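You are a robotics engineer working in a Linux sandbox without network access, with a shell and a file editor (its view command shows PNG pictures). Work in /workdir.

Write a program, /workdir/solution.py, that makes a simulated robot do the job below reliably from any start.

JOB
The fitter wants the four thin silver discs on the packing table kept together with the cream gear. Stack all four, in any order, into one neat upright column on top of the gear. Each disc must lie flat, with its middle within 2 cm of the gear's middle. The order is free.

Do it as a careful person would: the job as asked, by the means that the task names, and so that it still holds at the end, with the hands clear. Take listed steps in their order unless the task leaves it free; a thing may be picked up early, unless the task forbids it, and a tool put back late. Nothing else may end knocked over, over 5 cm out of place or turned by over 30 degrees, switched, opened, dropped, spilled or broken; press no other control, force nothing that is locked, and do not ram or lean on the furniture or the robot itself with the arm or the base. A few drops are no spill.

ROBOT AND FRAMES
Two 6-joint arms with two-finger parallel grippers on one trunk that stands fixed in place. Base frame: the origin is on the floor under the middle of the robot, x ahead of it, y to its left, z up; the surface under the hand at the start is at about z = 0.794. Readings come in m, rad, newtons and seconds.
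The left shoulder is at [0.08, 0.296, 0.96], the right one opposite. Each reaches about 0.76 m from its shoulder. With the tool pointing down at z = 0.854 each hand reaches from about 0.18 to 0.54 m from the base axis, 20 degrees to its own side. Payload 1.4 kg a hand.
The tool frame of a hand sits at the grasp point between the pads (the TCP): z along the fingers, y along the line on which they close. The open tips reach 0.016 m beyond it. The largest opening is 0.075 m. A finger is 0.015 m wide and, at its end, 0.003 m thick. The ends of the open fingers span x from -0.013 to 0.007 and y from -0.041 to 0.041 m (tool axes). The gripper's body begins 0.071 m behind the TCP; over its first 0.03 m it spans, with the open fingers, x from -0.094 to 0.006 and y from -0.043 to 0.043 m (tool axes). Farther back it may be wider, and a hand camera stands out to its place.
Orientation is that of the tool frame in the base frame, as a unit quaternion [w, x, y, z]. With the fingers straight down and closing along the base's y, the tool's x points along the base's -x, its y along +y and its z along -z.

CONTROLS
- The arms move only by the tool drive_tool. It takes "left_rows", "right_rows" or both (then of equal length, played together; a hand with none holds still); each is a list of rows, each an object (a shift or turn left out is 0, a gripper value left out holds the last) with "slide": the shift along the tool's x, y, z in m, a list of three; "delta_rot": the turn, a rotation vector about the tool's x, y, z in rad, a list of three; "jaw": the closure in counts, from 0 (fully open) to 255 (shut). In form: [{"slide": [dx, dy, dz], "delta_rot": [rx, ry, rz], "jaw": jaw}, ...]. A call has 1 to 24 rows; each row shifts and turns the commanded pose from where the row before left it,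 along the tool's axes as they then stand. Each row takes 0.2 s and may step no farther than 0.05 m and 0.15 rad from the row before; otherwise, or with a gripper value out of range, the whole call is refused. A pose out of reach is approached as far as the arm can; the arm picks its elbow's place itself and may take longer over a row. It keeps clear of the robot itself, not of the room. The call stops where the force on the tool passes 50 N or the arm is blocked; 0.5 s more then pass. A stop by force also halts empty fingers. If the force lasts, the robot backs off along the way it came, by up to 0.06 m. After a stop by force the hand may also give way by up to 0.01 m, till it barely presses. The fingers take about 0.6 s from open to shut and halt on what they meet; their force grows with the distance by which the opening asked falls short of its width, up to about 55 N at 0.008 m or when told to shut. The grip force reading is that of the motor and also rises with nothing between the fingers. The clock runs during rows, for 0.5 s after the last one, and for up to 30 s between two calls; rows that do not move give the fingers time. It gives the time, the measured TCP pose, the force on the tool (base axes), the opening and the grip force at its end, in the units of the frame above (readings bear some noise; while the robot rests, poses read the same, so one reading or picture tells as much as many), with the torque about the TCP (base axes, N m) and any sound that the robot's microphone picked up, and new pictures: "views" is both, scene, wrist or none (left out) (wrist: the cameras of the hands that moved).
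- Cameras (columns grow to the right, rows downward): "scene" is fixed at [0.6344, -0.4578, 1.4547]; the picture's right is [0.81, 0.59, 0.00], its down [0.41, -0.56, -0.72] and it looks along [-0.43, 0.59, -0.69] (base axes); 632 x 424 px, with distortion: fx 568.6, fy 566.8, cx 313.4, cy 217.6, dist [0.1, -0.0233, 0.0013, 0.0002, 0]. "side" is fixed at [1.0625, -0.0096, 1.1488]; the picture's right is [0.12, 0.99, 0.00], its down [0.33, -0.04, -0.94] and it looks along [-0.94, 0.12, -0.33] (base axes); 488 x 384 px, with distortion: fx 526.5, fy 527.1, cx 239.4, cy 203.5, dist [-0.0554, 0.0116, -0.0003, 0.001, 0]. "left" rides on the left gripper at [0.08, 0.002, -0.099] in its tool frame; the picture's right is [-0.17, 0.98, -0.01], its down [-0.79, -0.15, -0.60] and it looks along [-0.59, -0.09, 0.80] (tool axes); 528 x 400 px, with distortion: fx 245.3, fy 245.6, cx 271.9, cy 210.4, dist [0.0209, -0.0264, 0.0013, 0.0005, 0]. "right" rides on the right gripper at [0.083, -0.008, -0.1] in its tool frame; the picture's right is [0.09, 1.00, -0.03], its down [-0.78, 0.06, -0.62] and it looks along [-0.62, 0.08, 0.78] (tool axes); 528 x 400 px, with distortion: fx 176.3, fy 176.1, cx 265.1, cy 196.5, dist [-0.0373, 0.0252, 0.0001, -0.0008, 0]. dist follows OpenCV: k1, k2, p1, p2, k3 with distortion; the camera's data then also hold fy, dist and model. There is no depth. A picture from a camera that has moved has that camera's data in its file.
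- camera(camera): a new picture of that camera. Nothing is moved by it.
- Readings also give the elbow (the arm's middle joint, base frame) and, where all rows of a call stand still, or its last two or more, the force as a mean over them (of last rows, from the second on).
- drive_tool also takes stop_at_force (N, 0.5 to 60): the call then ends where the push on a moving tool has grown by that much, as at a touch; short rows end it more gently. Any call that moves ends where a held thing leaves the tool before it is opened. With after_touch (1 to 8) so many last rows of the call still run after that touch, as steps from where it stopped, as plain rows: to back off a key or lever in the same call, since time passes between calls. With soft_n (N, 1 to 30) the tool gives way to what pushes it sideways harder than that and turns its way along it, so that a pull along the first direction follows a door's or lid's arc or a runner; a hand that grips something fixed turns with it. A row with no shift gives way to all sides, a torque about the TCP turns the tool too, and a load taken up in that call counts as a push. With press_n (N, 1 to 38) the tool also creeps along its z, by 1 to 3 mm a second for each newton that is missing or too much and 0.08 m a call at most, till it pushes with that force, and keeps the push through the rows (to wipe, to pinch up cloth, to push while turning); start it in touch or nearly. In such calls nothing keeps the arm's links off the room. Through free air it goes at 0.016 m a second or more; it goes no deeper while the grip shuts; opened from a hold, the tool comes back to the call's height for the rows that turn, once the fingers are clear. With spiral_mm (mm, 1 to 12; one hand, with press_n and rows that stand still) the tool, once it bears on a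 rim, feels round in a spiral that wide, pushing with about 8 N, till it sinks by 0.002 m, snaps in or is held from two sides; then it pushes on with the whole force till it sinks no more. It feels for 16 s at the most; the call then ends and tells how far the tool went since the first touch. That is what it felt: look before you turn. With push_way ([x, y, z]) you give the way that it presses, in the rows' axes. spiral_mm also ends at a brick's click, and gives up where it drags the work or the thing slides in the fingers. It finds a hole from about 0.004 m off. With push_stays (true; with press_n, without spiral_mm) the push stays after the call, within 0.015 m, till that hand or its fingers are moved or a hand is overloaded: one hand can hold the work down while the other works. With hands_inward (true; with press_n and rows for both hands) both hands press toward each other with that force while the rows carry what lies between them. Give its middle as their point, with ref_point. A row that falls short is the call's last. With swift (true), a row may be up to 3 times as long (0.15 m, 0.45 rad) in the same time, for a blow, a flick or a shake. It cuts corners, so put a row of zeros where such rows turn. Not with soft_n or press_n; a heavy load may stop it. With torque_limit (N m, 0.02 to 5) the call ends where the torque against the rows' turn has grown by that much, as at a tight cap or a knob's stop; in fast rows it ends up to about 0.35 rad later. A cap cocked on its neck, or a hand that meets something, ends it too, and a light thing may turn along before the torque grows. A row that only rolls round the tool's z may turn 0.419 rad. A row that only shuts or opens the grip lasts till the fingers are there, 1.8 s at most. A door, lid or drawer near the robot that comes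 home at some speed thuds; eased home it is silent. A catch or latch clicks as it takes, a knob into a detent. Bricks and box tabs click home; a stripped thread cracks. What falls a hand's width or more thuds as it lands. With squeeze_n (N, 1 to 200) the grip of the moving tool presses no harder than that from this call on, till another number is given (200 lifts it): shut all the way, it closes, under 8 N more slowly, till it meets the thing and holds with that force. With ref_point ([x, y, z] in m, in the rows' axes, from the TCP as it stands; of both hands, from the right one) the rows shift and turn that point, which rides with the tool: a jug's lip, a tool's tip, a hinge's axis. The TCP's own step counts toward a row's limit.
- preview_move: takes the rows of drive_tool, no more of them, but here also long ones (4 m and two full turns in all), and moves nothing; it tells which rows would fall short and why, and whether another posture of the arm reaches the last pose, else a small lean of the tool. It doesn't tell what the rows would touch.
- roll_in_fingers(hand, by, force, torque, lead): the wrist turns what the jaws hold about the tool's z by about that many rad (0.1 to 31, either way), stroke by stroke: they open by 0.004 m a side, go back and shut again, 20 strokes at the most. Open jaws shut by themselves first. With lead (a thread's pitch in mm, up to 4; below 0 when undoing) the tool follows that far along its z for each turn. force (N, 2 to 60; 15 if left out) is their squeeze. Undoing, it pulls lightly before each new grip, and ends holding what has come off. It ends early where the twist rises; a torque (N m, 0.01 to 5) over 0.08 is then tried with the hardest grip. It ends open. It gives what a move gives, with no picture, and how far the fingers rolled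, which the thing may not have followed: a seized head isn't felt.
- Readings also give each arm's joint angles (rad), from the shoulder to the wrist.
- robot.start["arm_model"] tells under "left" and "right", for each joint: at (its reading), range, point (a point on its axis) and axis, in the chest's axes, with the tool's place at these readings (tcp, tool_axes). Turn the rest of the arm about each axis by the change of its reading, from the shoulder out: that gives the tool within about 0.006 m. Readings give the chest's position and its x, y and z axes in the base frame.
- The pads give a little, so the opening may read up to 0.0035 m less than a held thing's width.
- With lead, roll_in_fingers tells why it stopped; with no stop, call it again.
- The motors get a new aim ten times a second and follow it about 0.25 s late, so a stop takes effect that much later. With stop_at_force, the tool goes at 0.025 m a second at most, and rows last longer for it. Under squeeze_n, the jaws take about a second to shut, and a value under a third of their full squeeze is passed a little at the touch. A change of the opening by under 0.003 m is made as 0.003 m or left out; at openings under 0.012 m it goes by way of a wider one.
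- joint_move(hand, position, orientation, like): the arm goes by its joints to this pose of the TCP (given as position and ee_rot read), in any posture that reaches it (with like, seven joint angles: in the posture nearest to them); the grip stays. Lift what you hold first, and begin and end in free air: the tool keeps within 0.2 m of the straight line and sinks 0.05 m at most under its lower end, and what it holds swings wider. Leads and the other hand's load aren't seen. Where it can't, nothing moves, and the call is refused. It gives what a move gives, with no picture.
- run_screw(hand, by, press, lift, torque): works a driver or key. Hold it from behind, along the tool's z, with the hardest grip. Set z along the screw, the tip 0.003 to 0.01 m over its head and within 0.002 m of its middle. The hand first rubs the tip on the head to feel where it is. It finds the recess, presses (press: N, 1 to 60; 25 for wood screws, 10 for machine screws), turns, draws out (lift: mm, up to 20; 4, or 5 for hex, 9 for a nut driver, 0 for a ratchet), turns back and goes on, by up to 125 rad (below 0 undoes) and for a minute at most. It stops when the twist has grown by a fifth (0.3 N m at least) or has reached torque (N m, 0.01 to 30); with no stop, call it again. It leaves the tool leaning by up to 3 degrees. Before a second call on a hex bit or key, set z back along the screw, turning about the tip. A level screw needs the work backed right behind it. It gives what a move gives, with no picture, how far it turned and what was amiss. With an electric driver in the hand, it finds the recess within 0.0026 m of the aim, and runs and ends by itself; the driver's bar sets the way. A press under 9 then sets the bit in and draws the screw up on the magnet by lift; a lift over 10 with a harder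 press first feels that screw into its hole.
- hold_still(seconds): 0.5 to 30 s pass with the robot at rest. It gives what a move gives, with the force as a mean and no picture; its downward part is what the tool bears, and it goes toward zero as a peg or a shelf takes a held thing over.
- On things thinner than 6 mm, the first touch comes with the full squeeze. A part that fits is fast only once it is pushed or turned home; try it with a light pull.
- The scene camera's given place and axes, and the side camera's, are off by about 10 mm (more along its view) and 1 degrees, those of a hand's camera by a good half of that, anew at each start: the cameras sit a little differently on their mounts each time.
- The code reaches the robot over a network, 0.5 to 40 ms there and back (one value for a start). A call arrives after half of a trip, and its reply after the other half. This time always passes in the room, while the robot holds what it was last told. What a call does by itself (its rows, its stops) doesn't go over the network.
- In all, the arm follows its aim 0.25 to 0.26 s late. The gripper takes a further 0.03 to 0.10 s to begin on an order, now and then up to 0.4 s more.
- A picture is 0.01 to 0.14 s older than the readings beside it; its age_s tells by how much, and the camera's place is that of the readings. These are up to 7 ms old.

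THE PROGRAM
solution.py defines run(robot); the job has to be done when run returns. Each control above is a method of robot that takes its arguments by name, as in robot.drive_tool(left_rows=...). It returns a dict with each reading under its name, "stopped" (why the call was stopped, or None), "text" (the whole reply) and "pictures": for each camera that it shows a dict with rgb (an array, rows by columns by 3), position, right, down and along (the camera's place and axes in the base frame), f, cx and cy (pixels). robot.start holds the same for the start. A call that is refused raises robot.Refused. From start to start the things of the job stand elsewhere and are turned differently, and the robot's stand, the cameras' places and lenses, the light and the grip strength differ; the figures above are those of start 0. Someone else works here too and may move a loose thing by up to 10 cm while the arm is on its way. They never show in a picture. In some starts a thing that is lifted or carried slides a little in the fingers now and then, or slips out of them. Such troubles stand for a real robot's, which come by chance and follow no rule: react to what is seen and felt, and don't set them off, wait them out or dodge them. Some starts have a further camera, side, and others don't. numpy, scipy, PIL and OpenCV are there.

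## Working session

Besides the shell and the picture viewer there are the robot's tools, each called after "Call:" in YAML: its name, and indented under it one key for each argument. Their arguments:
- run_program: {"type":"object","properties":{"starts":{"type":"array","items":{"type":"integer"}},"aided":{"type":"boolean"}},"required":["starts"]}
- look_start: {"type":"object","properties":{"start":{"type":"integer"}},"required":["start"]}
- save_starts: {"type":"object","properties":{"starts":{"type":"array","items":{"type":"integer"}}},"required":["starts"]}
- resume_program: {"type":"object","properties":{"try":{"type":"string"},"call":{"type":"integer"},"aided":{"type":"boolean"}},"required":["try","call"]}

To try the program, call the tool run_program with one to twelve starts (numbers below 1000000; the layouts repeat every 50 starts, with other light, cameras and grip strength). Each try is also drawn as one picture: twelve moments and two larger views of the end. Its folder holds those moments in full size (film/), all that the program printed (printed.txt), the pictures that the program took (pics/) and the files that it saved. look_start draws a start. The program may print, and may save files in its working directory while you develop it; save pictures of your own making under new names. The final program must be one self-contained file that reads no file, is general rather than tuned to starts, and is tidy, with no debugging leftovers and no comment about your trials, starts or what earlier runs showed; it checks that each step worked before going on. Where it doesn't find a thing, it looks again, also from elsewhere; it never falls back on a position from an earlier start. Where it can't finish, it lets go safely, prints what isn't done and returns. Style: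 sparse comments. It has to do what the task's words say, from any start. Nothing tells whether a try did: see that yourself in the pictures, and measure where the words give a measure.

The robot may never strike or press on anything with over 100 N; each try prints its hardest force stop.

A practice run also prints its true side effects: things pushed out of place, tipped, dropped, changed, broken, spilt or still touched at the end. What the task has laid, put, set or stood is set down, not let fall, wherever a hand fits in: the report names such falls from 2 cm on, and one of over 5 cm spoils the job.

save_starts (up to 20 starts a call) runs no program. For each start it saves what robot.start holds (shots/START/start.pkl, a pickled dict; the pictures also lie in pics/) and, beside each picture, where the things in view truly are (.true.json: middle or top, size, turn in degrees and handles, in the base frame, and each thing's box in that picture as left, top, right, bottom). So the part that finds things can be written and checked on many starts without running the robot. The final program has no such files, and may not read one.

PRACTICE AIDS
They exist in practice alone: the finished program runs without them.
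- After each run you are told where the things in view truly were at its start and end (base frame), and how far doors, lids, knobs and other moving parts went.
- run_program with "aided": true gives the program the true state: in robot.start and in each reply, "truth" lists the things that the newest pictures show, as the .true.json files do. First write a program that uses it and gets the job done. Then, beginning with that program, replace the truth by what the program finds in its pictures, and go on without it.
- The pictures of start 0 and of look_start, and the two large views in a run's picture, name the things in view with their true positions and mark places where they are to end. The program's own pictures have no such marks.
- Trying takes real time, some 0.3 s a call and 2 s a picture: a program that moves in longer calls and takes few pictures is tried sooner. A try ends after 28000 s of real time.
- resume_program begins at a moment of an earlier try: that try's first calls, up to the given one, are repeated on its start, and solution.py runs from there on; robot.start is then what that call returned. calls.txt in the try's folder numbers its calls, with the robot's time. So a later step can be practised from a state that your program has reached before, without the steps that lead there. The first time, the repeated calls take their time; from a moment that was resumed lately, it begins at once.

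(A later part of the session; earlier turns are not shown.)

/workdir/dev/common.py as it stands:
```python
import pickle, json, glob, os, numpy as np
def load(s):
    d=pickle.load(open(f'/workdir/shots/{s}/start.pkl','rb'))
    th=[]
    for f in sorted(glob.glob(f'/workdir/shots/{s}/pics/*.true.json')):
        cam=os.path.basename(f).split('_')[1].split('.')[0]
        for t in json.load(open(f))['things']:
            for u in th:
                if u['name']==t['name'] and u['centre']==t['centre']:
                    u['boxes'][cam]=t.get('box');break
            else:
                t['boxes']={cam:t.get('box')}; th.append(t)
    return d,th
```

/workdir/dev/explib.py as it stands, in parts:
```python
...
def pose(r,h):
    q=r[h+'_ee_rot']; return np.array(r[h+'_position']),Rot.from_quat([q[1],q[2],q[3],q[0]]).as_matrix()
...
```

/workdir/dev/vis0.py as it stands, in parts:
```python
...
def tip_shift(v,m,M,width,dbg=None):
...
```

View /workdir/dev/m.png

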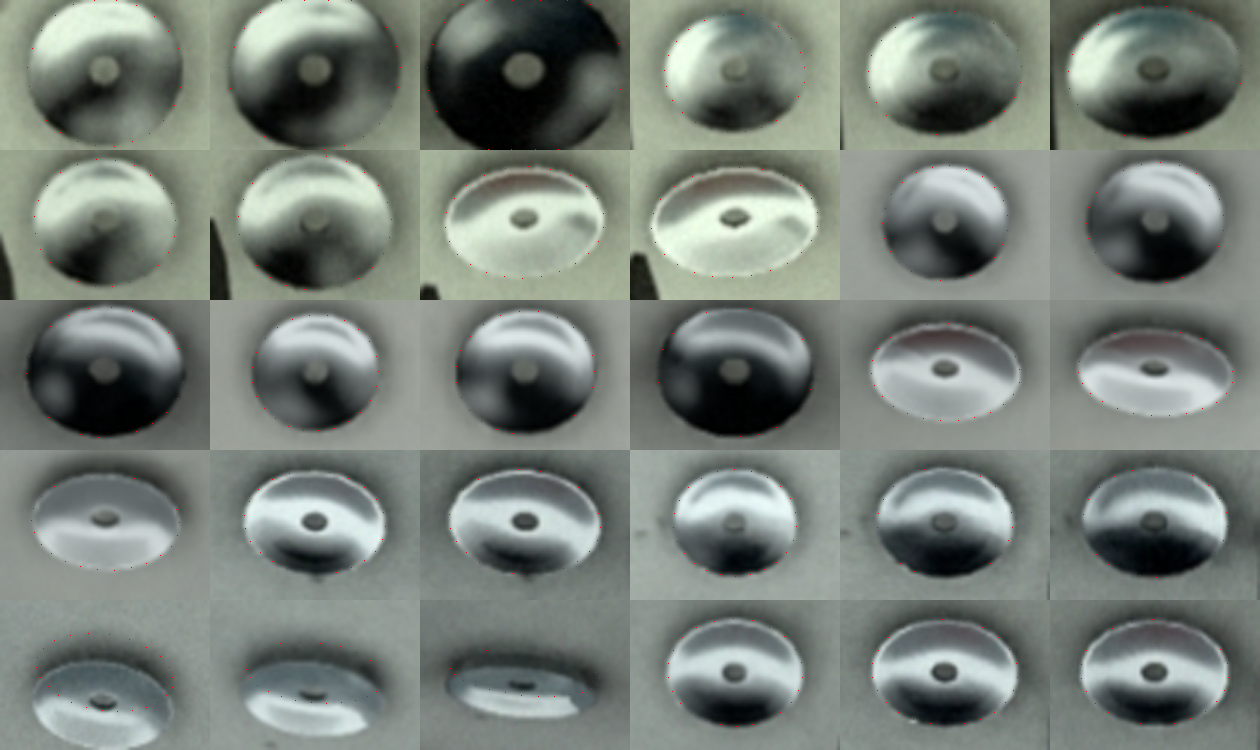

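```bash
cd /workdir/dev; cat > p0_head.py <<'EOF'
"""Stack the four thin silver discs into one column on the cream gear."""
from dataclasses import dataclass

import cv2
import numpy as np
from scipy import ndimage
from scipy.spatial.transform import Rotation

DISCS = 4
DISC_R, DISC_H = 0.0195, 0.005
GEAR_R, WHEEL_H, GEAR_H = 0.0295, 0.014, 0.022
TABLE_GUESS = 0.794
UP = np.array([0.0, 0.0, 1.0])
ANGLES = np.linspace(0, 2 * np.pi, 72, endpoint=False)
CIRCLE = np.c_[np.cos(ANGLES), np.sin(ANGLES), 0 * ANGLES]


def norm(v):
    return np.linalg.norm(v, axis=-1)


def unit(v):
    return v / (norm(v)[..., None] + 1e-12)


def rot(v):
    return cv2.Rodrigues(np.array(v, float))[0]


def rotvec(R):
    return Rotation.from_matrix(R).as_rotvec()


EOF
cat > p1_vision.py <<'EOF'
# ---------------------------------------------------------------- pictures

@dataclass(eq=False)
class Thing:
    kind: str
    xy: np.ndarray
    radius: float
    height: float
    score: float = 1.0


class View:
    def __init__(self, picture):
        self.rgb = picture["rgb"].astype(np.float32)
        self.focal = np.array([picture["f"], picture.get("fy", picture["f"])])
        self.centre = np.array([picture["cx"], picture["cy"]])
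        self.dist = np.array(picture.get("dist", np.zeros(5)), float)
        self.position = np.array(picture["position"], float)
        axes = np.c_[picture["right"], picture["down"], picture["along"]]
        self.axes = Rotation.from_matrix(axes).as_matrix()
        self.free = np.zeros(self.rgb.shape[:2], np.float32)
        self.free[2:-2, 2:-2] = 1

    def project(self, points):
        c = (np.asarray(points) - self.position) @ self.axes
        z = np.maximum(c[..., 2], 1e-3)
        x, y = c[..., 0] / z, c[..., 1] / z
        k1, k2, p1, p2, k3 = self.dist
        r = np.minimum(x * x + y * y, 2.5)
        k = 1 + r * (k1 + r * (k2 + r * k3)) + np.clip(2 * (p1 * y + p2 * x), -0.02, 0.02)
        return np.stack([x * k + p2 * r, y * k + p1 * r], -1) * self.focal + self.centre


def sample(image, uv, mode=cv2.INTER_LINEAR):
    grid = np.clip(uv, -9, 9999).astype(np.float32).reshape(-1, uv.shape[-2], 2)
    values = cv2.remap(image, grid, None, mode, borderMode=cv2.BORDER_REPLICATE)
    return values.reshape(uv.shape[:-1] + image.shape[2:])


def blur(image, sigma):
    return cv2.GaussianBlur(image.astype(np.float32), (0, 0), sigma)


def tint(rgb):
    """Log brightness, redness and yellowness."""
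    r, g, b = np.moveaxis(np.log(np.maximum(rgb, 0) + 6), -1, 0)
    return np.stack([(r + g + b) / 3, r - g, (r + g) / 2 - b], -1)


def table_tint(tints):
    bright = tints[tints[:, 0] >= np.percentile(tints[:, 0], 90) - 0.3]
    return np.median(bright, axis=0)


def peaks(score, least, spacing):
    top = (score >= cv2.dilate(score, np.ones((spacing, spacing)))) & (score > least)
    return sorted(zip(*np.nonzero(top)), key=lambda ij: -score[ij])


class TopView:
    """A picture laid onto the table plane, and the things that it shows."""
    CELL = 0.0015

    def __init__(self, view, middle, half, table_z):
        self.view, self.table_z = view, table_z
        xs, ys = (np.arange(m - h, m + h, self.CELL) for m, h in zip(middle, half))
        self.xy = np.stack(np.meshgrid(xs, ys, indexing="ij"), -1).astype(np.float32)
        points = np.dstack([self.xy, np.full(self.xy.shape[:2], table_z)])
        uv = view.project(points)
        steep = unit(view.position - points)[..., 2] > 0.25
        self.seen = (sample(view.free, uv) > 0.99) & steep
        self.tint = tint(sample(blur(view.rgb, 0.6), uv))
        self.table = np.zeros_like(self.seen)
        if self.seen.sum() > 1000:
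            self.tint -= table_tint(self.tint[self.seen])
            smooth = blur(self.tint, 1.5)
            plain = self.seen & (smooth[..., 0] > -0.45) & (norm(smooth[..., 1:]) < 0.075)
            labels, _ = ndimage.label(plain)
            self.table = plain & (np.bincount(labels.ravel())[labels] * self.CELL ** 2 > 0.012)

    def ring(self, inner, outer):
        n = int(outer / self.CELL) + 1
        i, j = np.mgrid[-n:n + 1, -n:n + 1] * self.CELL
        band = (np.hypot(i, j) >= inner) & (np.hypot(i, j) <= outer)
        return band / band.sum(), np.arctan2(j, i)

    def mean(self, image, inner, outer):
        return cv2.filter2D(image.astype(np.float32), -1, self.ring(inner, outer)[0])

    def roundness(self, radius):
        gi, gj = np.gradient(blur(self.tint, 0.8))
        power = (gi * gi + gj * gj).sum(-1) + 0.008 ** 2
        band, angle = self.ring(radius - 0.003, radius + 0.003)
        even = (gi * gi - gj * gj).sum(-1) / power * self.seen
        odd = 2 * (gi * gj).sum(-1) / power * self.seen
        return (cv2.filter2D(even, -1, band * np.cos(2 * angle))
                + cv2.filter2D(odd, -1, band * np.sin(2 * angle)))

    def place(self, cell, height):
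        eye = self.view.position
        return self.xy[cell] + (eye[:2] - self.xy[cell]) * height / (eye[2] - self.table_z)

    def things(self):
        light, red, yellow = np.moveaxis(blur(self.tint, 1.0), -1, 0)
        cream = self.seen & (yellow > 0.05) & (yellow < 0.6) & (np.abs(red - 0.02) < 0.13) & (light > -1.3)
        blue = self.seen & (yellow < -0.12) & (red < -0.12) & (light > -1.3)
        found = []

        def add(kind, score, least, radius, height, seen_at):
            for cell in peaks(score, least, 25):
                xy = self.place(cell, seen_at)
                if all(norm(xy - t.xy) > 0.75 * (radius + t.radius) for t in found):
                    found.append(Thing(kind, xy, radius, height, float(score[cell])))

        def on_table(inner, outer):
            return self.mean(self.table, inner, outer) > 0.55 * self.mean(self.seen, inner, outer) + 0.05

        gear = self.mean(cream, 0, GEAR_R + 0.004) - self.mean(cream, 0.045, 0.06)
        add("gear", gear * on_table(0.045, 0.06), 0.25, GEAR_R, GEAR_H, 0.008)
        add("other", blur(blue, 6) * on_table(0.035, 0.05), 0.45, 0.023, 0.043, 0.013)
        add("disc", self.roundness(DISC_R) * on_table(0.028, 0.04), 0.3, DISC_R, DISC_H, DISC_H)
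        return found


EOF
cat > t1.py <<'EOF'
from common import *
import time
exec(open('p0_head.py').read()+open('p1_vision.py').read())
import collections
S=collections.defaultdict(list)
for s in range(40):
    d,th=load(s)
    for cam in ('scene','side'):
        t0=time.time(); f=TopView(View(d['pictures'][cam]),(0.38,0),(0.56,1.12),TABLE_GUESS).things(); dt=time.time()-t0
        used=[]
        for t in th:
            k='disc' if 'disc' in t['name'] else 'gear' if 'gear' in t['name'] else 'other'
            c=[u for u in f if u.kind==k and norm(u.xy-t['centre'][:2])<(.07 if cam=='scene' else .12) and u not in used]
            if not c: print(s,cam,'miss',k,t['centre'],t['boxes'][cam]);continue
            u=min(c,key=lambda u:norm(u.xy-t['centre'][:2])-.1*u.score);used.append(u);S[cam,k].append((u.score,norm(u.xy-t['centre'][:2])))
        fp=[(u.kind,u.xy.round(2).tolist(),round(u.score,2)) for u in f if u not in used]
        if fp: print(s,cam,'fp',fp)
print(dt)
for k,v in S.items(): v=np.array(v);print(k,len(v),np.percentile(v[:,0],[0,5,50]).round(2),np.percentile(v[:,1],[50,95,100]).round(3))
EOF
python t1.py
```

```text
Traceback (most recent call last):
  File "/workdir/dev/t1.py", line 9, in <module>
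    t0=time.time(); f=TopView(View(d['pictures'][cam]),(0.38,0),(0.56,1.12),TABLE_GUESS).things(); dt=time.time()-t0
                      ~~~~~~~~~~~~~~~~~~~~~~~~~~~~~~~~~~~~~~~~~~~~~~~~~~~~~~~~~~~~~~~~~~~~~~~~~^^
  File "<string>", line 154, in things
  File "<string>", line 124, in roundness
ValueError: too many values to unpack (expected 2)
```

```bash
cd /workdir/dev; sed -i 's/np.gradient(blur(self.tint, 0.8))/np.gradient(blur(self.tint, 0.8), axis=(0, 1))/' p1_vision.py; python t1.py | cut -c1-200
```

```text
0 scene fp [('disc', [0.27, 0.05], 0.48)]
1 scene fp [('other', [0.64, 0.13], 0.93)]
1 side fp [('other', [0.67, 0.09], 0.97)]
2 side fp [('disc', [0.63, -0.04], 0.53)]
3 side fp [('disc', [0.25, -0.94], 0.34)]
4 side fp [('disc', [0.67, 0.04], 0.89), ('disc', [0.72, -0.55], 0.34), ('disc', [0.81, -0.62], 0.33)]
5 scene fp [('disc', [0.33, -0.25], 0.37), ('disc', [0.22, -0.04], 0.36), ('disc', [0.24, 0.03], 0.33), ('disc', [0.28, -0.18], 0.31)]
6 scene fp [('disc', [-0.14, 0.16], 0.39), ('disc', [0.26, -0.43], 0.37), ('disc', [0.15, 0.22], 0.33), ('disc', [-0.15, -0.9], 0.32), ('disc', [-0.11, 0.17], 0.31), ('disc', [0.03, 0.12], 0.3)]
6 side fp [('disc', [0.61, -0.16], 0.54), ('disc', [0.4, -0.17], 0.54)]
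7 side fp [('disc', [0.74, 0.05], 0.35)]
8 scene fp [('other', [0.74, -0.51], 0.89)]
8 side fp [('other', [0.72, -0.53], 0.96), ('disc', [0.75, -0.5], 0.81)]
9 scene fp [('gear', [-0.17, 1.05], 0.35)]
9 side miss other [0.29, 0.929, 0.796] [85, 220, 89, 232]
9 side fp [('other', [0.46, 0.93], 1.0), ('disc', [0.39, 1.01], 0.47), ('disc', [0.71, 0.52], 0.46), ('disc', [0.4, 1.07], 0.31)]
12 side fp [('other', [0.64, -0.07], 0.97), ('disc', [0.66, -0.1], 0.35), ('disc', [0.05, -0.44], 0.35)]
13 scene fp [('disc', [0.27, 0.5], 0.48), ('disc', [0.27, 0.34], 0.41), ('disc', [0.26, 0.3], 0.31)]
13 side fp [('disc', [0.38, 0.16], 0.42)]
14 scene fp [('other', [0.54, 0.68], 0.96), ('disc', [0.63, 0.2], 0.54)]
14 side fp [('other', [0.55, 0.7], 0.96)]
15 side fp [('disc', [0.65, 0.05], 0.9)]
16 scene miss other [0.61, 0.056, 0.803] [326, 417, 359, 451]
16 side miss disc [0.38, -0.041, 0.798] [216, 229, 237, 242]
16 side miss other [0.61, 0.056, 0.803] [97, 286, 125, 310]
16 side fp [('gear', [0.24, -0.25], 0.65), ('gear', [0.38, 0.21], 0.65), ('gear', [0.25, 0.18], 0.52), ('gear', [0.25, 0.23], 0.49), ('gear', [0.74, -0.11], 0.44), ('gear', [0.25, 0.33], 0.38), ('gear
19 side fp [('other', [0.47, -0.66], 0.95), ('disc', [0.4, -0.69], 0.37)]
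20 side fp [('gear', [0.44, -0.81], 0.61), ('other', [0.62, -0.12], 0.93)]
21 side fp [('disc', [0.49, -0.02], 0.86)]
22 side fp [('disc', [0.2, 0.17], 0.31)]
23 side fp [('disc', [0.57, 0.06], 0.89), ('disc', [0.39, 0.05], 0.54)]
24 side fp [('disc', [0.57, 0.19], 0.82), ('disc', [0.4, 0.2], 0.51)]
25 side fp [('disc', [0.59, -0.04], 0.89), ('disc', [0.3, -0.05], 0.55)]
27 scene fp [('other', [0.65, 0.7], 0.75)]
27 side fp [('other', [0.93, -0.59], 0.97), ('other', [-0.16, -0.03], 0.72)]
28 side fp [('disc', [0.15, -0.82], 0.71), ('disc', [0.19, -0.72], 0.58), ('disc', [0.4, -0.42], 0.32)]
31 scene fp [('other', [0.7, -0.48], 0.88)]
31 side fp [('other', [0.73, -0.44], 0.94), ('disc', [0.71, -0.47], 0.7)]
32 scene fp [('disc', [0.55, -0.42], 0.49)]
33 scene fp [('disc', [-0.05, -0.54], 0.31), ('disc', [-0.05, -0.27], 0.3)]
34 side fp [('disc', [0.6, 0.02], 0.78), ('disc', [-0.03, 0.3], 0.31), ('disc', [-0.02, 0.42], 0.31)]
36 scene fp [('gear', [0.6, 1.1], 0.34), ('other', [0.51, 0.62], 0.94), ('disc', [0.78, 1.08], 0.39), ('disc', [-0.08, 1.02], 0.3)]
36 side fp [('other', [0.56, 0.66], 0.95), ('disc', [0.52, 0.66], 0.87)]
37 scene fp [('other', [0.66, 0.02], 0.94)]
37 side fp [('other', [0.7, 0.0], 0.96)]
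38 scene fp [('other', [0.81, -0.1], 0.63)]
38 side fp [('disc', [0.64, -0.04], 0.9)]
39 side fp [('gear', [0.79, 0.46], 0.26), ('disc', [0.5, -0.01], 0.88), ('disc', [0.3, -0.06], 0.41)]
0.7553346157073975
('scene', 'disc') 160 [0.39 0.44 0.54] [0.02  0.044 0.054]
('scene', 'gear') 40 [0.94 0.94 0.97] [0.021 0.039 0.047]
('scene', 'other') 33 [0.65 0.75 0.92] [0.019 0.036 0.037]
('side', 'disc') 159 [0.41 0.45 0.53] [0.02  0.051 0.079]
('side', 'gear') 40 [0.78 0.85 0.97] [0.015 0.036 0.057]
('side', 'other') 32 [0.81 0.86 0.96] [0.019 0.037 0.06 ]
```

```bash
cd /workdir/dev; python - <<'EOF'
s=open('p1_vision.py').read()
a=s.index('    def things(self):')
s=s[:a]+'''    def rim_score(self, cell):
        """How much of a full, sharp circle of a disc's size lies round this cell."""
        radii = np.arange(0.014, 0.025, 0.001) / self.CELL
        uv = np.array(cell[::-1]) + radii[:, None, None] * CIRCLE[:, :2]
        slope = sample(self.slope[1], uv), sample(self.slope[0], uv)
        across = norm(slope[0] * CIRCLE[:, :1] + slope[1] * CIRCLE[:, 1:2]) ** 2
        along = norm(slope[1] * CIRCLE[:, :1] - slope[0] * CIRCLE[:, 1:2]) ** 2
        fit = (across - along) / (across + along + 0.012 ** 2)
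        sectors = np.sort(fit.reshape(len(radii), 12, -1).mean(2).max(0))
        return (sectors.mean() + sectors[:4].mean()) / 2

    def things(self):
        light, red, yellow = np.moveaxis(blur(self.tint, 1.0), -1, 0)
        cream = self.seen & (yellow > 0.06) & (yellow < 0.6) & (np.abs(red - 0.02) < 0.13) & (light > -1.3)
        blue = self.seen & (yellow < -0.12) & (red < -0.12) & (light > -1.3)
        calm = self.table & (blur(norm(self.slope[0]) + norm(self.slope[1]), 2) < 0.06)
        found = []

        def table_round(inner, outer):
            return self.mean(calm, inner, outer) / np.maximum(self.mean(self.seen, inner, outer), 0.4)

        def add(kind, scored, radius, height, seen_at):
            for score, cell in sorted(scored, reverse=True):
                xy = self.place(cell, seen_at)
                if score > 0.35 and all(norm(xy - t.xy) > 0.75 * (radius + t.radius) for t in found):
                    found.append(Thing(kind, xy, radius, height, float(score)))

        gear = (self.mean(cream, 0, GEAR_R) - self.mean(cream, 0.045, 0.06)) * (table_round(0.045, 0.06) > 0.45)
        add("gear", [(gear[c], c) for c in peaks(gear, 0.3)], GEAR_R, GEAR_H, 0.01)
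        other = blur(blue, 6) * (table_round(0.035, 0.05) > 0.3)
        add("other", [(other[c], c) for c in peaks(other, 0.5)], 0.023, 0.043, 0.013)
        clear = np.clip((table_round(0.028, 0.042) - 0.3) / 0.45, 0, 1) * (self.mean(cream | blue, 0, DISC_R) < 0.5)
        discs = [(self.rim_score(c) * clear[c], c) for c in peaks(self.roundness(DISC_R), 0.25) if clear[c]]
        add("disc", discs, DISC_R, DISC_H, DISC_H)
        return found


'''
s=s.replace('''def peaks(score, least, spacing):
    top = (score >= cv2.dilate(score, np.ones((spacing, spacing)))) & (score > least)
    return sorted(zip(*np.nonzero(top)), key=lambda ij: -score[ij])
''','''def peaks(score, least):
    return zip(*np.nonzero((score >= cv2.dilate(score, np.ones((21, 21)))) & (score > least)))
''')
s=s.replace("        gi, gj = np.gradient(blur(self.tint, 0.8), axis=(0, 1))\n","        gi, gj = self.slope\n")
s=s.replace("        self.table = np.zeros_like(self.seen)\n","        self.slope = np.gradient(blur(self.tint, 0.8), axis=(0, 1))\n        self.table = np.zeros_like(self.seen)\n")
open('p1_vision.py','w').write(s)
EOF
sed -i "s/for u in f if u not in used\]/for u in f if u not in used and u.kind!='other']/" t1.py; python t1.py | cut -c1-200
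```

```text
6 side fp [('disc', [0.61, -0.16], 0.4)]
9 scene fp [('gear', [-0.17, 1.06], 0.39)]
13 side fp [('disc', [0.38, 0.16], 0.54)]
14 scene fp [('disc', [0.63, 0.2], 0.37)]
16 scene miss other [0.61, 0.056, 0.803] [326, 417, 359, 451]
16 side fp [('gear', [0.74, -0.11], 0.48), ('gear', [0.75, 0.1], 0.4), ('gear', [0.25, 0.37], 0.37)]
20 scene miss disc [0.628, -0.288, 0.799] [123, 260, 149, 278]
20 side fp [('gear', [0.45, -0.81], 0.66)]
23 scene miss disc [0.392, -0.148, 0.796] [159, 262, 185, 279]
28 scene miss disc [0.342, -0.836, 0.787] [473, 208, 496, 225]
31 scene miss disc [0.647, -0.118, 0.784] [411, 179, 429, 193]
34 side miss disc [0.421, -0.029, 0.783] [295, 240, 314, 249]
38 scene miss disc [0.59, -0.178, 0.793] [102, 278, 128, 297]
39 scene miss disc [0.306, 0.006, 0.801] [363, 228, 385, 244]
39 scene miss disc [0.267, -0.207, 0.801] [242, 249, 265, 266]
0.7288954257965088
('scene', 'disc') 153 [0.35 0.41 0.6 ] [0.02  0.044 0.054]
('scene', 'gear') 40 [0.96 0.97 0.98] [0.02  0.041 0.053]
('scene', 'other') 33 [0.65 0.75 0.92] [0.019 0.036 0.037]
('side', 'disc') 159 [0.37 0.39 0.56] [0.02  0.051 0.079]
('side', 'gear') 40 [0.81 0.89 0.99] [0.018 0.042 0.062]
('side', 'other') 34 [0.62 0.82 0.96] [0.019 0.036 0.06 ]
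```

```bash
cd /workdir/dev; cat > t2.py <<'EOF'
from common import *
exec(open('p0_head.py').read()+open('p1_vision.py').read().replace('score > 0.35','score > (0.05 if kind=="disc" else .6)'))
T=[];F=[]
for s in range(40):
    d,th=load(s)
    for cam in ('scene',):
        tv=TopView(View(d['pictures'][cam]),(0.38,0),(0.56,1.12),TABLE_GUESS); f=[u for u in tv.things() if u.kind=='disc']
        rd=tv.roundness(DISC_R)
        used=[]
        for t in th:
            if 'disc' not in t['name']: continue
            c=[u for u in f if norm(u.xy-t['centre'][:2])<.06 and u not in used]
            if not c: print(s,'miss');continue
            used.append(max(c,key=lambda u:u.score-5*norm(u.xy-t['centre'][:2])))
        for u in f:
            eye=tv.view.position;xy=u.xy-(eye[:2]-u.xy)*.005/(eye[2]-.794); c=(xy-tv.xy[0,0])/tv.CELL
            im=sample(tv.tint,np.dstack(np.meshgrid(np.arange(-35,35,.5)+c[1],np.arange(-35,35,.5)+c[0])))[...,0]
            im=np.clip(160+200*im,0,255).astype(np.uint8); r=rd[tuple(c.round().astype(int))]
            cv2.putText(im,f'{s} {u.score:.2f} {r:.2f}',(2,12),0,.45,255,1)
            (T if u in used else F).append((u.score,im))
T.sort(key=lambda x:x[0]);F.sort(key=lambda x:-x[0]);print(len(T),len(F))
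F+=[(0,T[0][1]*0)]*10
cv2.imwrite('z.png',np.vstack([np.hstack([x[1] for x in L]) for L in (T[:10],T[10:20],F[:10])]))
EOF
python t2.py
```

```text
160 125
```

View /workdir/dev/z.png

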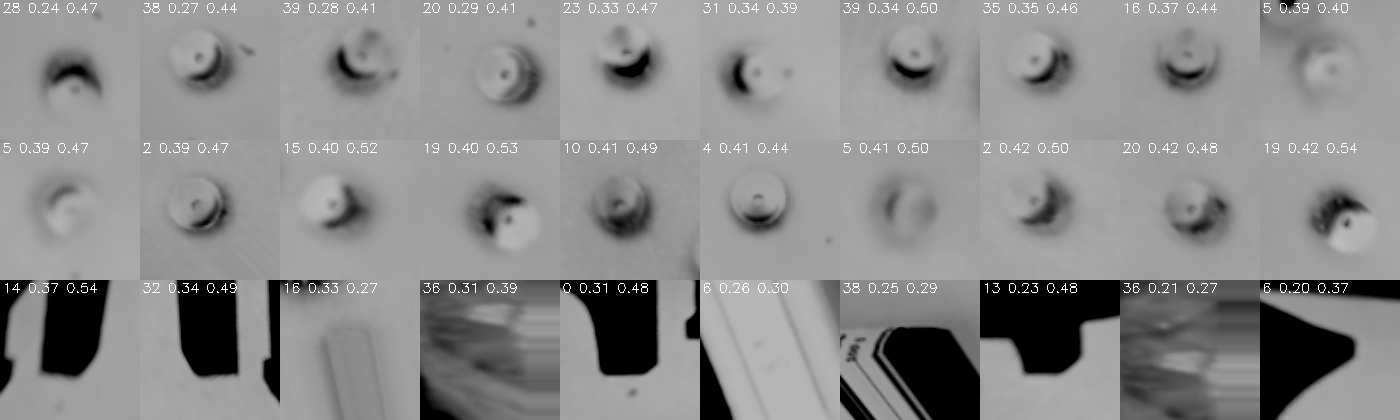

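```bash
cd /workdir/dev; python - <<'EOF'
s=open('p1_vision.py').read()
a=s.index('    def rim_score');b=s.index('    def things(self)')
s=s[:a]+s[b:]
a=s.index('        found = []\n')
s=s[:a]+'''        labels, _ = ndimage.label(~self.table & ~cream & ~blue)
        bulky = (labels > 0) & (np.bincount(labels.ravel())[labels] * self.CELL ** 2 > 0.005)
        found = []

        def table_round(inner, outer):
            return self.mean(calm, inner, outer) / np.maximum(self.mean(self.seen, inner, outer), 0.4)

        def add(kind, score, least, radius, height, seen_at):
            for cell in sorted(peaks(score, least), key=lambda c: -score[c]):
                xy = self.place(cell, seen_at)
                if all(norm(xy - t.xy) > 0.75 * (radius + t.radius) for t in found):
                    found.append(Thing(kind, xy, radius, height, float(score[cell])))

        gear = self.mean(cream, 0, GEAR_R) - self.mean(cream, 0.045, 0.06)
        add("gear", gear * (table_round(0.045, 0.06) > 0.45), 0.3, GEAR_R, GEAR_H, 0.01)
        add("other", blur(blue, 6) * (table_round(0.035, 0.05) > 0.3), 0.5, 0.023, 0.043, 0.013)
        alone = np.clip((table_round(0.03, 0.044) - 0.2) / 0.45, 0, 1)
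        plain = (self.mean(cream | blue, 0, DISC_R) < 0.5) & (self.mean(bulky, 0, DISC_R) < 0.2)
        add("disc", self.roundness(DISC_R) * alone * plain, 0.3, DISC_R, DISC_H, DISC_H)
        return found


'''
open('p1_vision.py','w').write(s)
EOF
python t1.py | cut -c1-200
```

```text
5 scene fp [('disc', [0.33, -0.25], 0.36), ('disc', [0.22, -0.04], 0.35)]
6 scene fp [('disc', [-0.15, -0.9], 0.32), ('disc', [-0.11, 0.17], 0.31), ('disc', [0.03, 0.12], 0.3)]
6 side fp [('disc', [0.61, -0.16], 0.54)]
8 side fp [('disc', [0.76, -0.49], 0.33)]
9 scene fp [('gear', [-0.17, 1.06], 0.39)]
9 side fp [('disc', [0.39, 1.02], 0.34)]
12 side fp [('disc', [0.05, -0.44], 0.35)]
13 side fp [('disc', [0.38, 0.16], 0.42)]
14 side fp [('disc', [0.59, 0.68], 0.32)]
16 scene miss other [0.61, 0.056, 0.803] [326, 417, 359, 451]
16 side miss disc [0.36, 0.154, 0.798] [276, 285, 302, 302]
16 side fp [('gear', [0.74, -0.11], 0.48), ('gear', [0.75, 0.1], 0.4), ('gear', [0.25, 0.37], 0.37), ('gear', [0.37, 0.17], 0.3)]
20 side fp [('gear', [0.45, -0.81], 0.66), ('gear', [0.43, -0.87], 0.34)]
28 side fp [('disc', [0.16, -0.83], 0.46)]
31 side fp [('disc', [0.7, -0.48], 0.33)]
33 side fp [('disc', [0.52, -0.05], 0.46)]
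34 side fp [('disc', [-0.02, 0.42], 0.31)]
36 scene fp [('gear', [0.6, 1.1], 0.33), ('disc', [0.78, 1.08], 0.39)]
39 side fp [('gear', [0.8, 0.46], 0.31)]
0.7428655624389648
('scene', 'disc') 160 [0.39 0.44 0.54] [0.02  0.044 0.054]
('scene', 'gear') 40 [0.96 0.97 0.98] [0.022 0.041 0.044]
('scene', 'other') 33 [0.65 0.75 0.92] [0.019 0.036 0.037]
('side', 'disc') 159 [0.41 0.45 0.53] [0.02  0.051 0.079]
('side', 'gear') 40 [0.81 0.89 0.99] [0.018 0.042 0.061]
('side', 'other') 34 [0.62 0.82 0.96] [0.019 0.036 0.06 ]
```

```bash
cd /workdir/dev; cat > r.py <<'EOF'
# finger silhouettes back-projected on tool planes, and the camera body's place
from common import *
from explib import *
from vis0 import *
acc=[];acc2=[]
for s in range(40):
    d,th=load(s)
    for h in ('left','right'):
        v=View(d['pictures'][h]);m,M=pose(d,h);x=tip_shift(v,m,M,d[h+'_width'])
        if x is None: continue
        v.pos+=M@x[1]
        y,z=np.meshgrid(np.arange(-.11,.11,.0003),np.arange(.03,-.09,-.0003))
        acc.append(v.sample(v.img.mean(2),v.project(m+np.dstack([.007+0*y,y,z])@M.T)))
im=np.clip(np.sqrt(np.mean(acc,0)/200)*255,0,255).astype(np.uint8)
for y in np.arange(-.1,.101,.02): im[::3,int((y+.11)/.0003)]=255
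for z in np.arange(.02,-.081,-.02): im[int((.03-z)/.0003),::3]=255
acc=[]
for s in range(40):
    d,th=load(s)
    for cam in ('scene','side'):
      v=View(d['pictures'][cam])
      for h in ('left','right'):
        m,M=pose(d,h);w=View(d['pictures'][h]);x=tip_shift(w,m,M,.075)
        if x is None: continue
        c=w.pos+M@x[1];l=M.T@(c-v.pos);u=v.project(c)
        if abs(l[1])/np.linalg.norm(l)<.8 or not(30<u[0]<v.img.shape[1]-30 and 30<u[1]<350): continue
        a,z=np.meshgrid(np.arange(-.06,.06,.0006),np.arange(-.06,.06,.0006))
        t=np.clip(np.sqrt(v.sample(v.img.mean(2),v.project(c+np.dstack([a,0*a,z])@M.T),1)/200)*255,0,255).astype(np.uint8);t[100,::3]=255;t[::3,100]=255;acc.append(t)
print(len(acc));acc+=[acc[0]*0]*8
cv2.imwrite('z.png',np.hstack([im[:400],np.vstack([np.hstack(acc[:4]),np.hstack(acc[4:8])])]))
EOF
python r.py
```

```text
33
```

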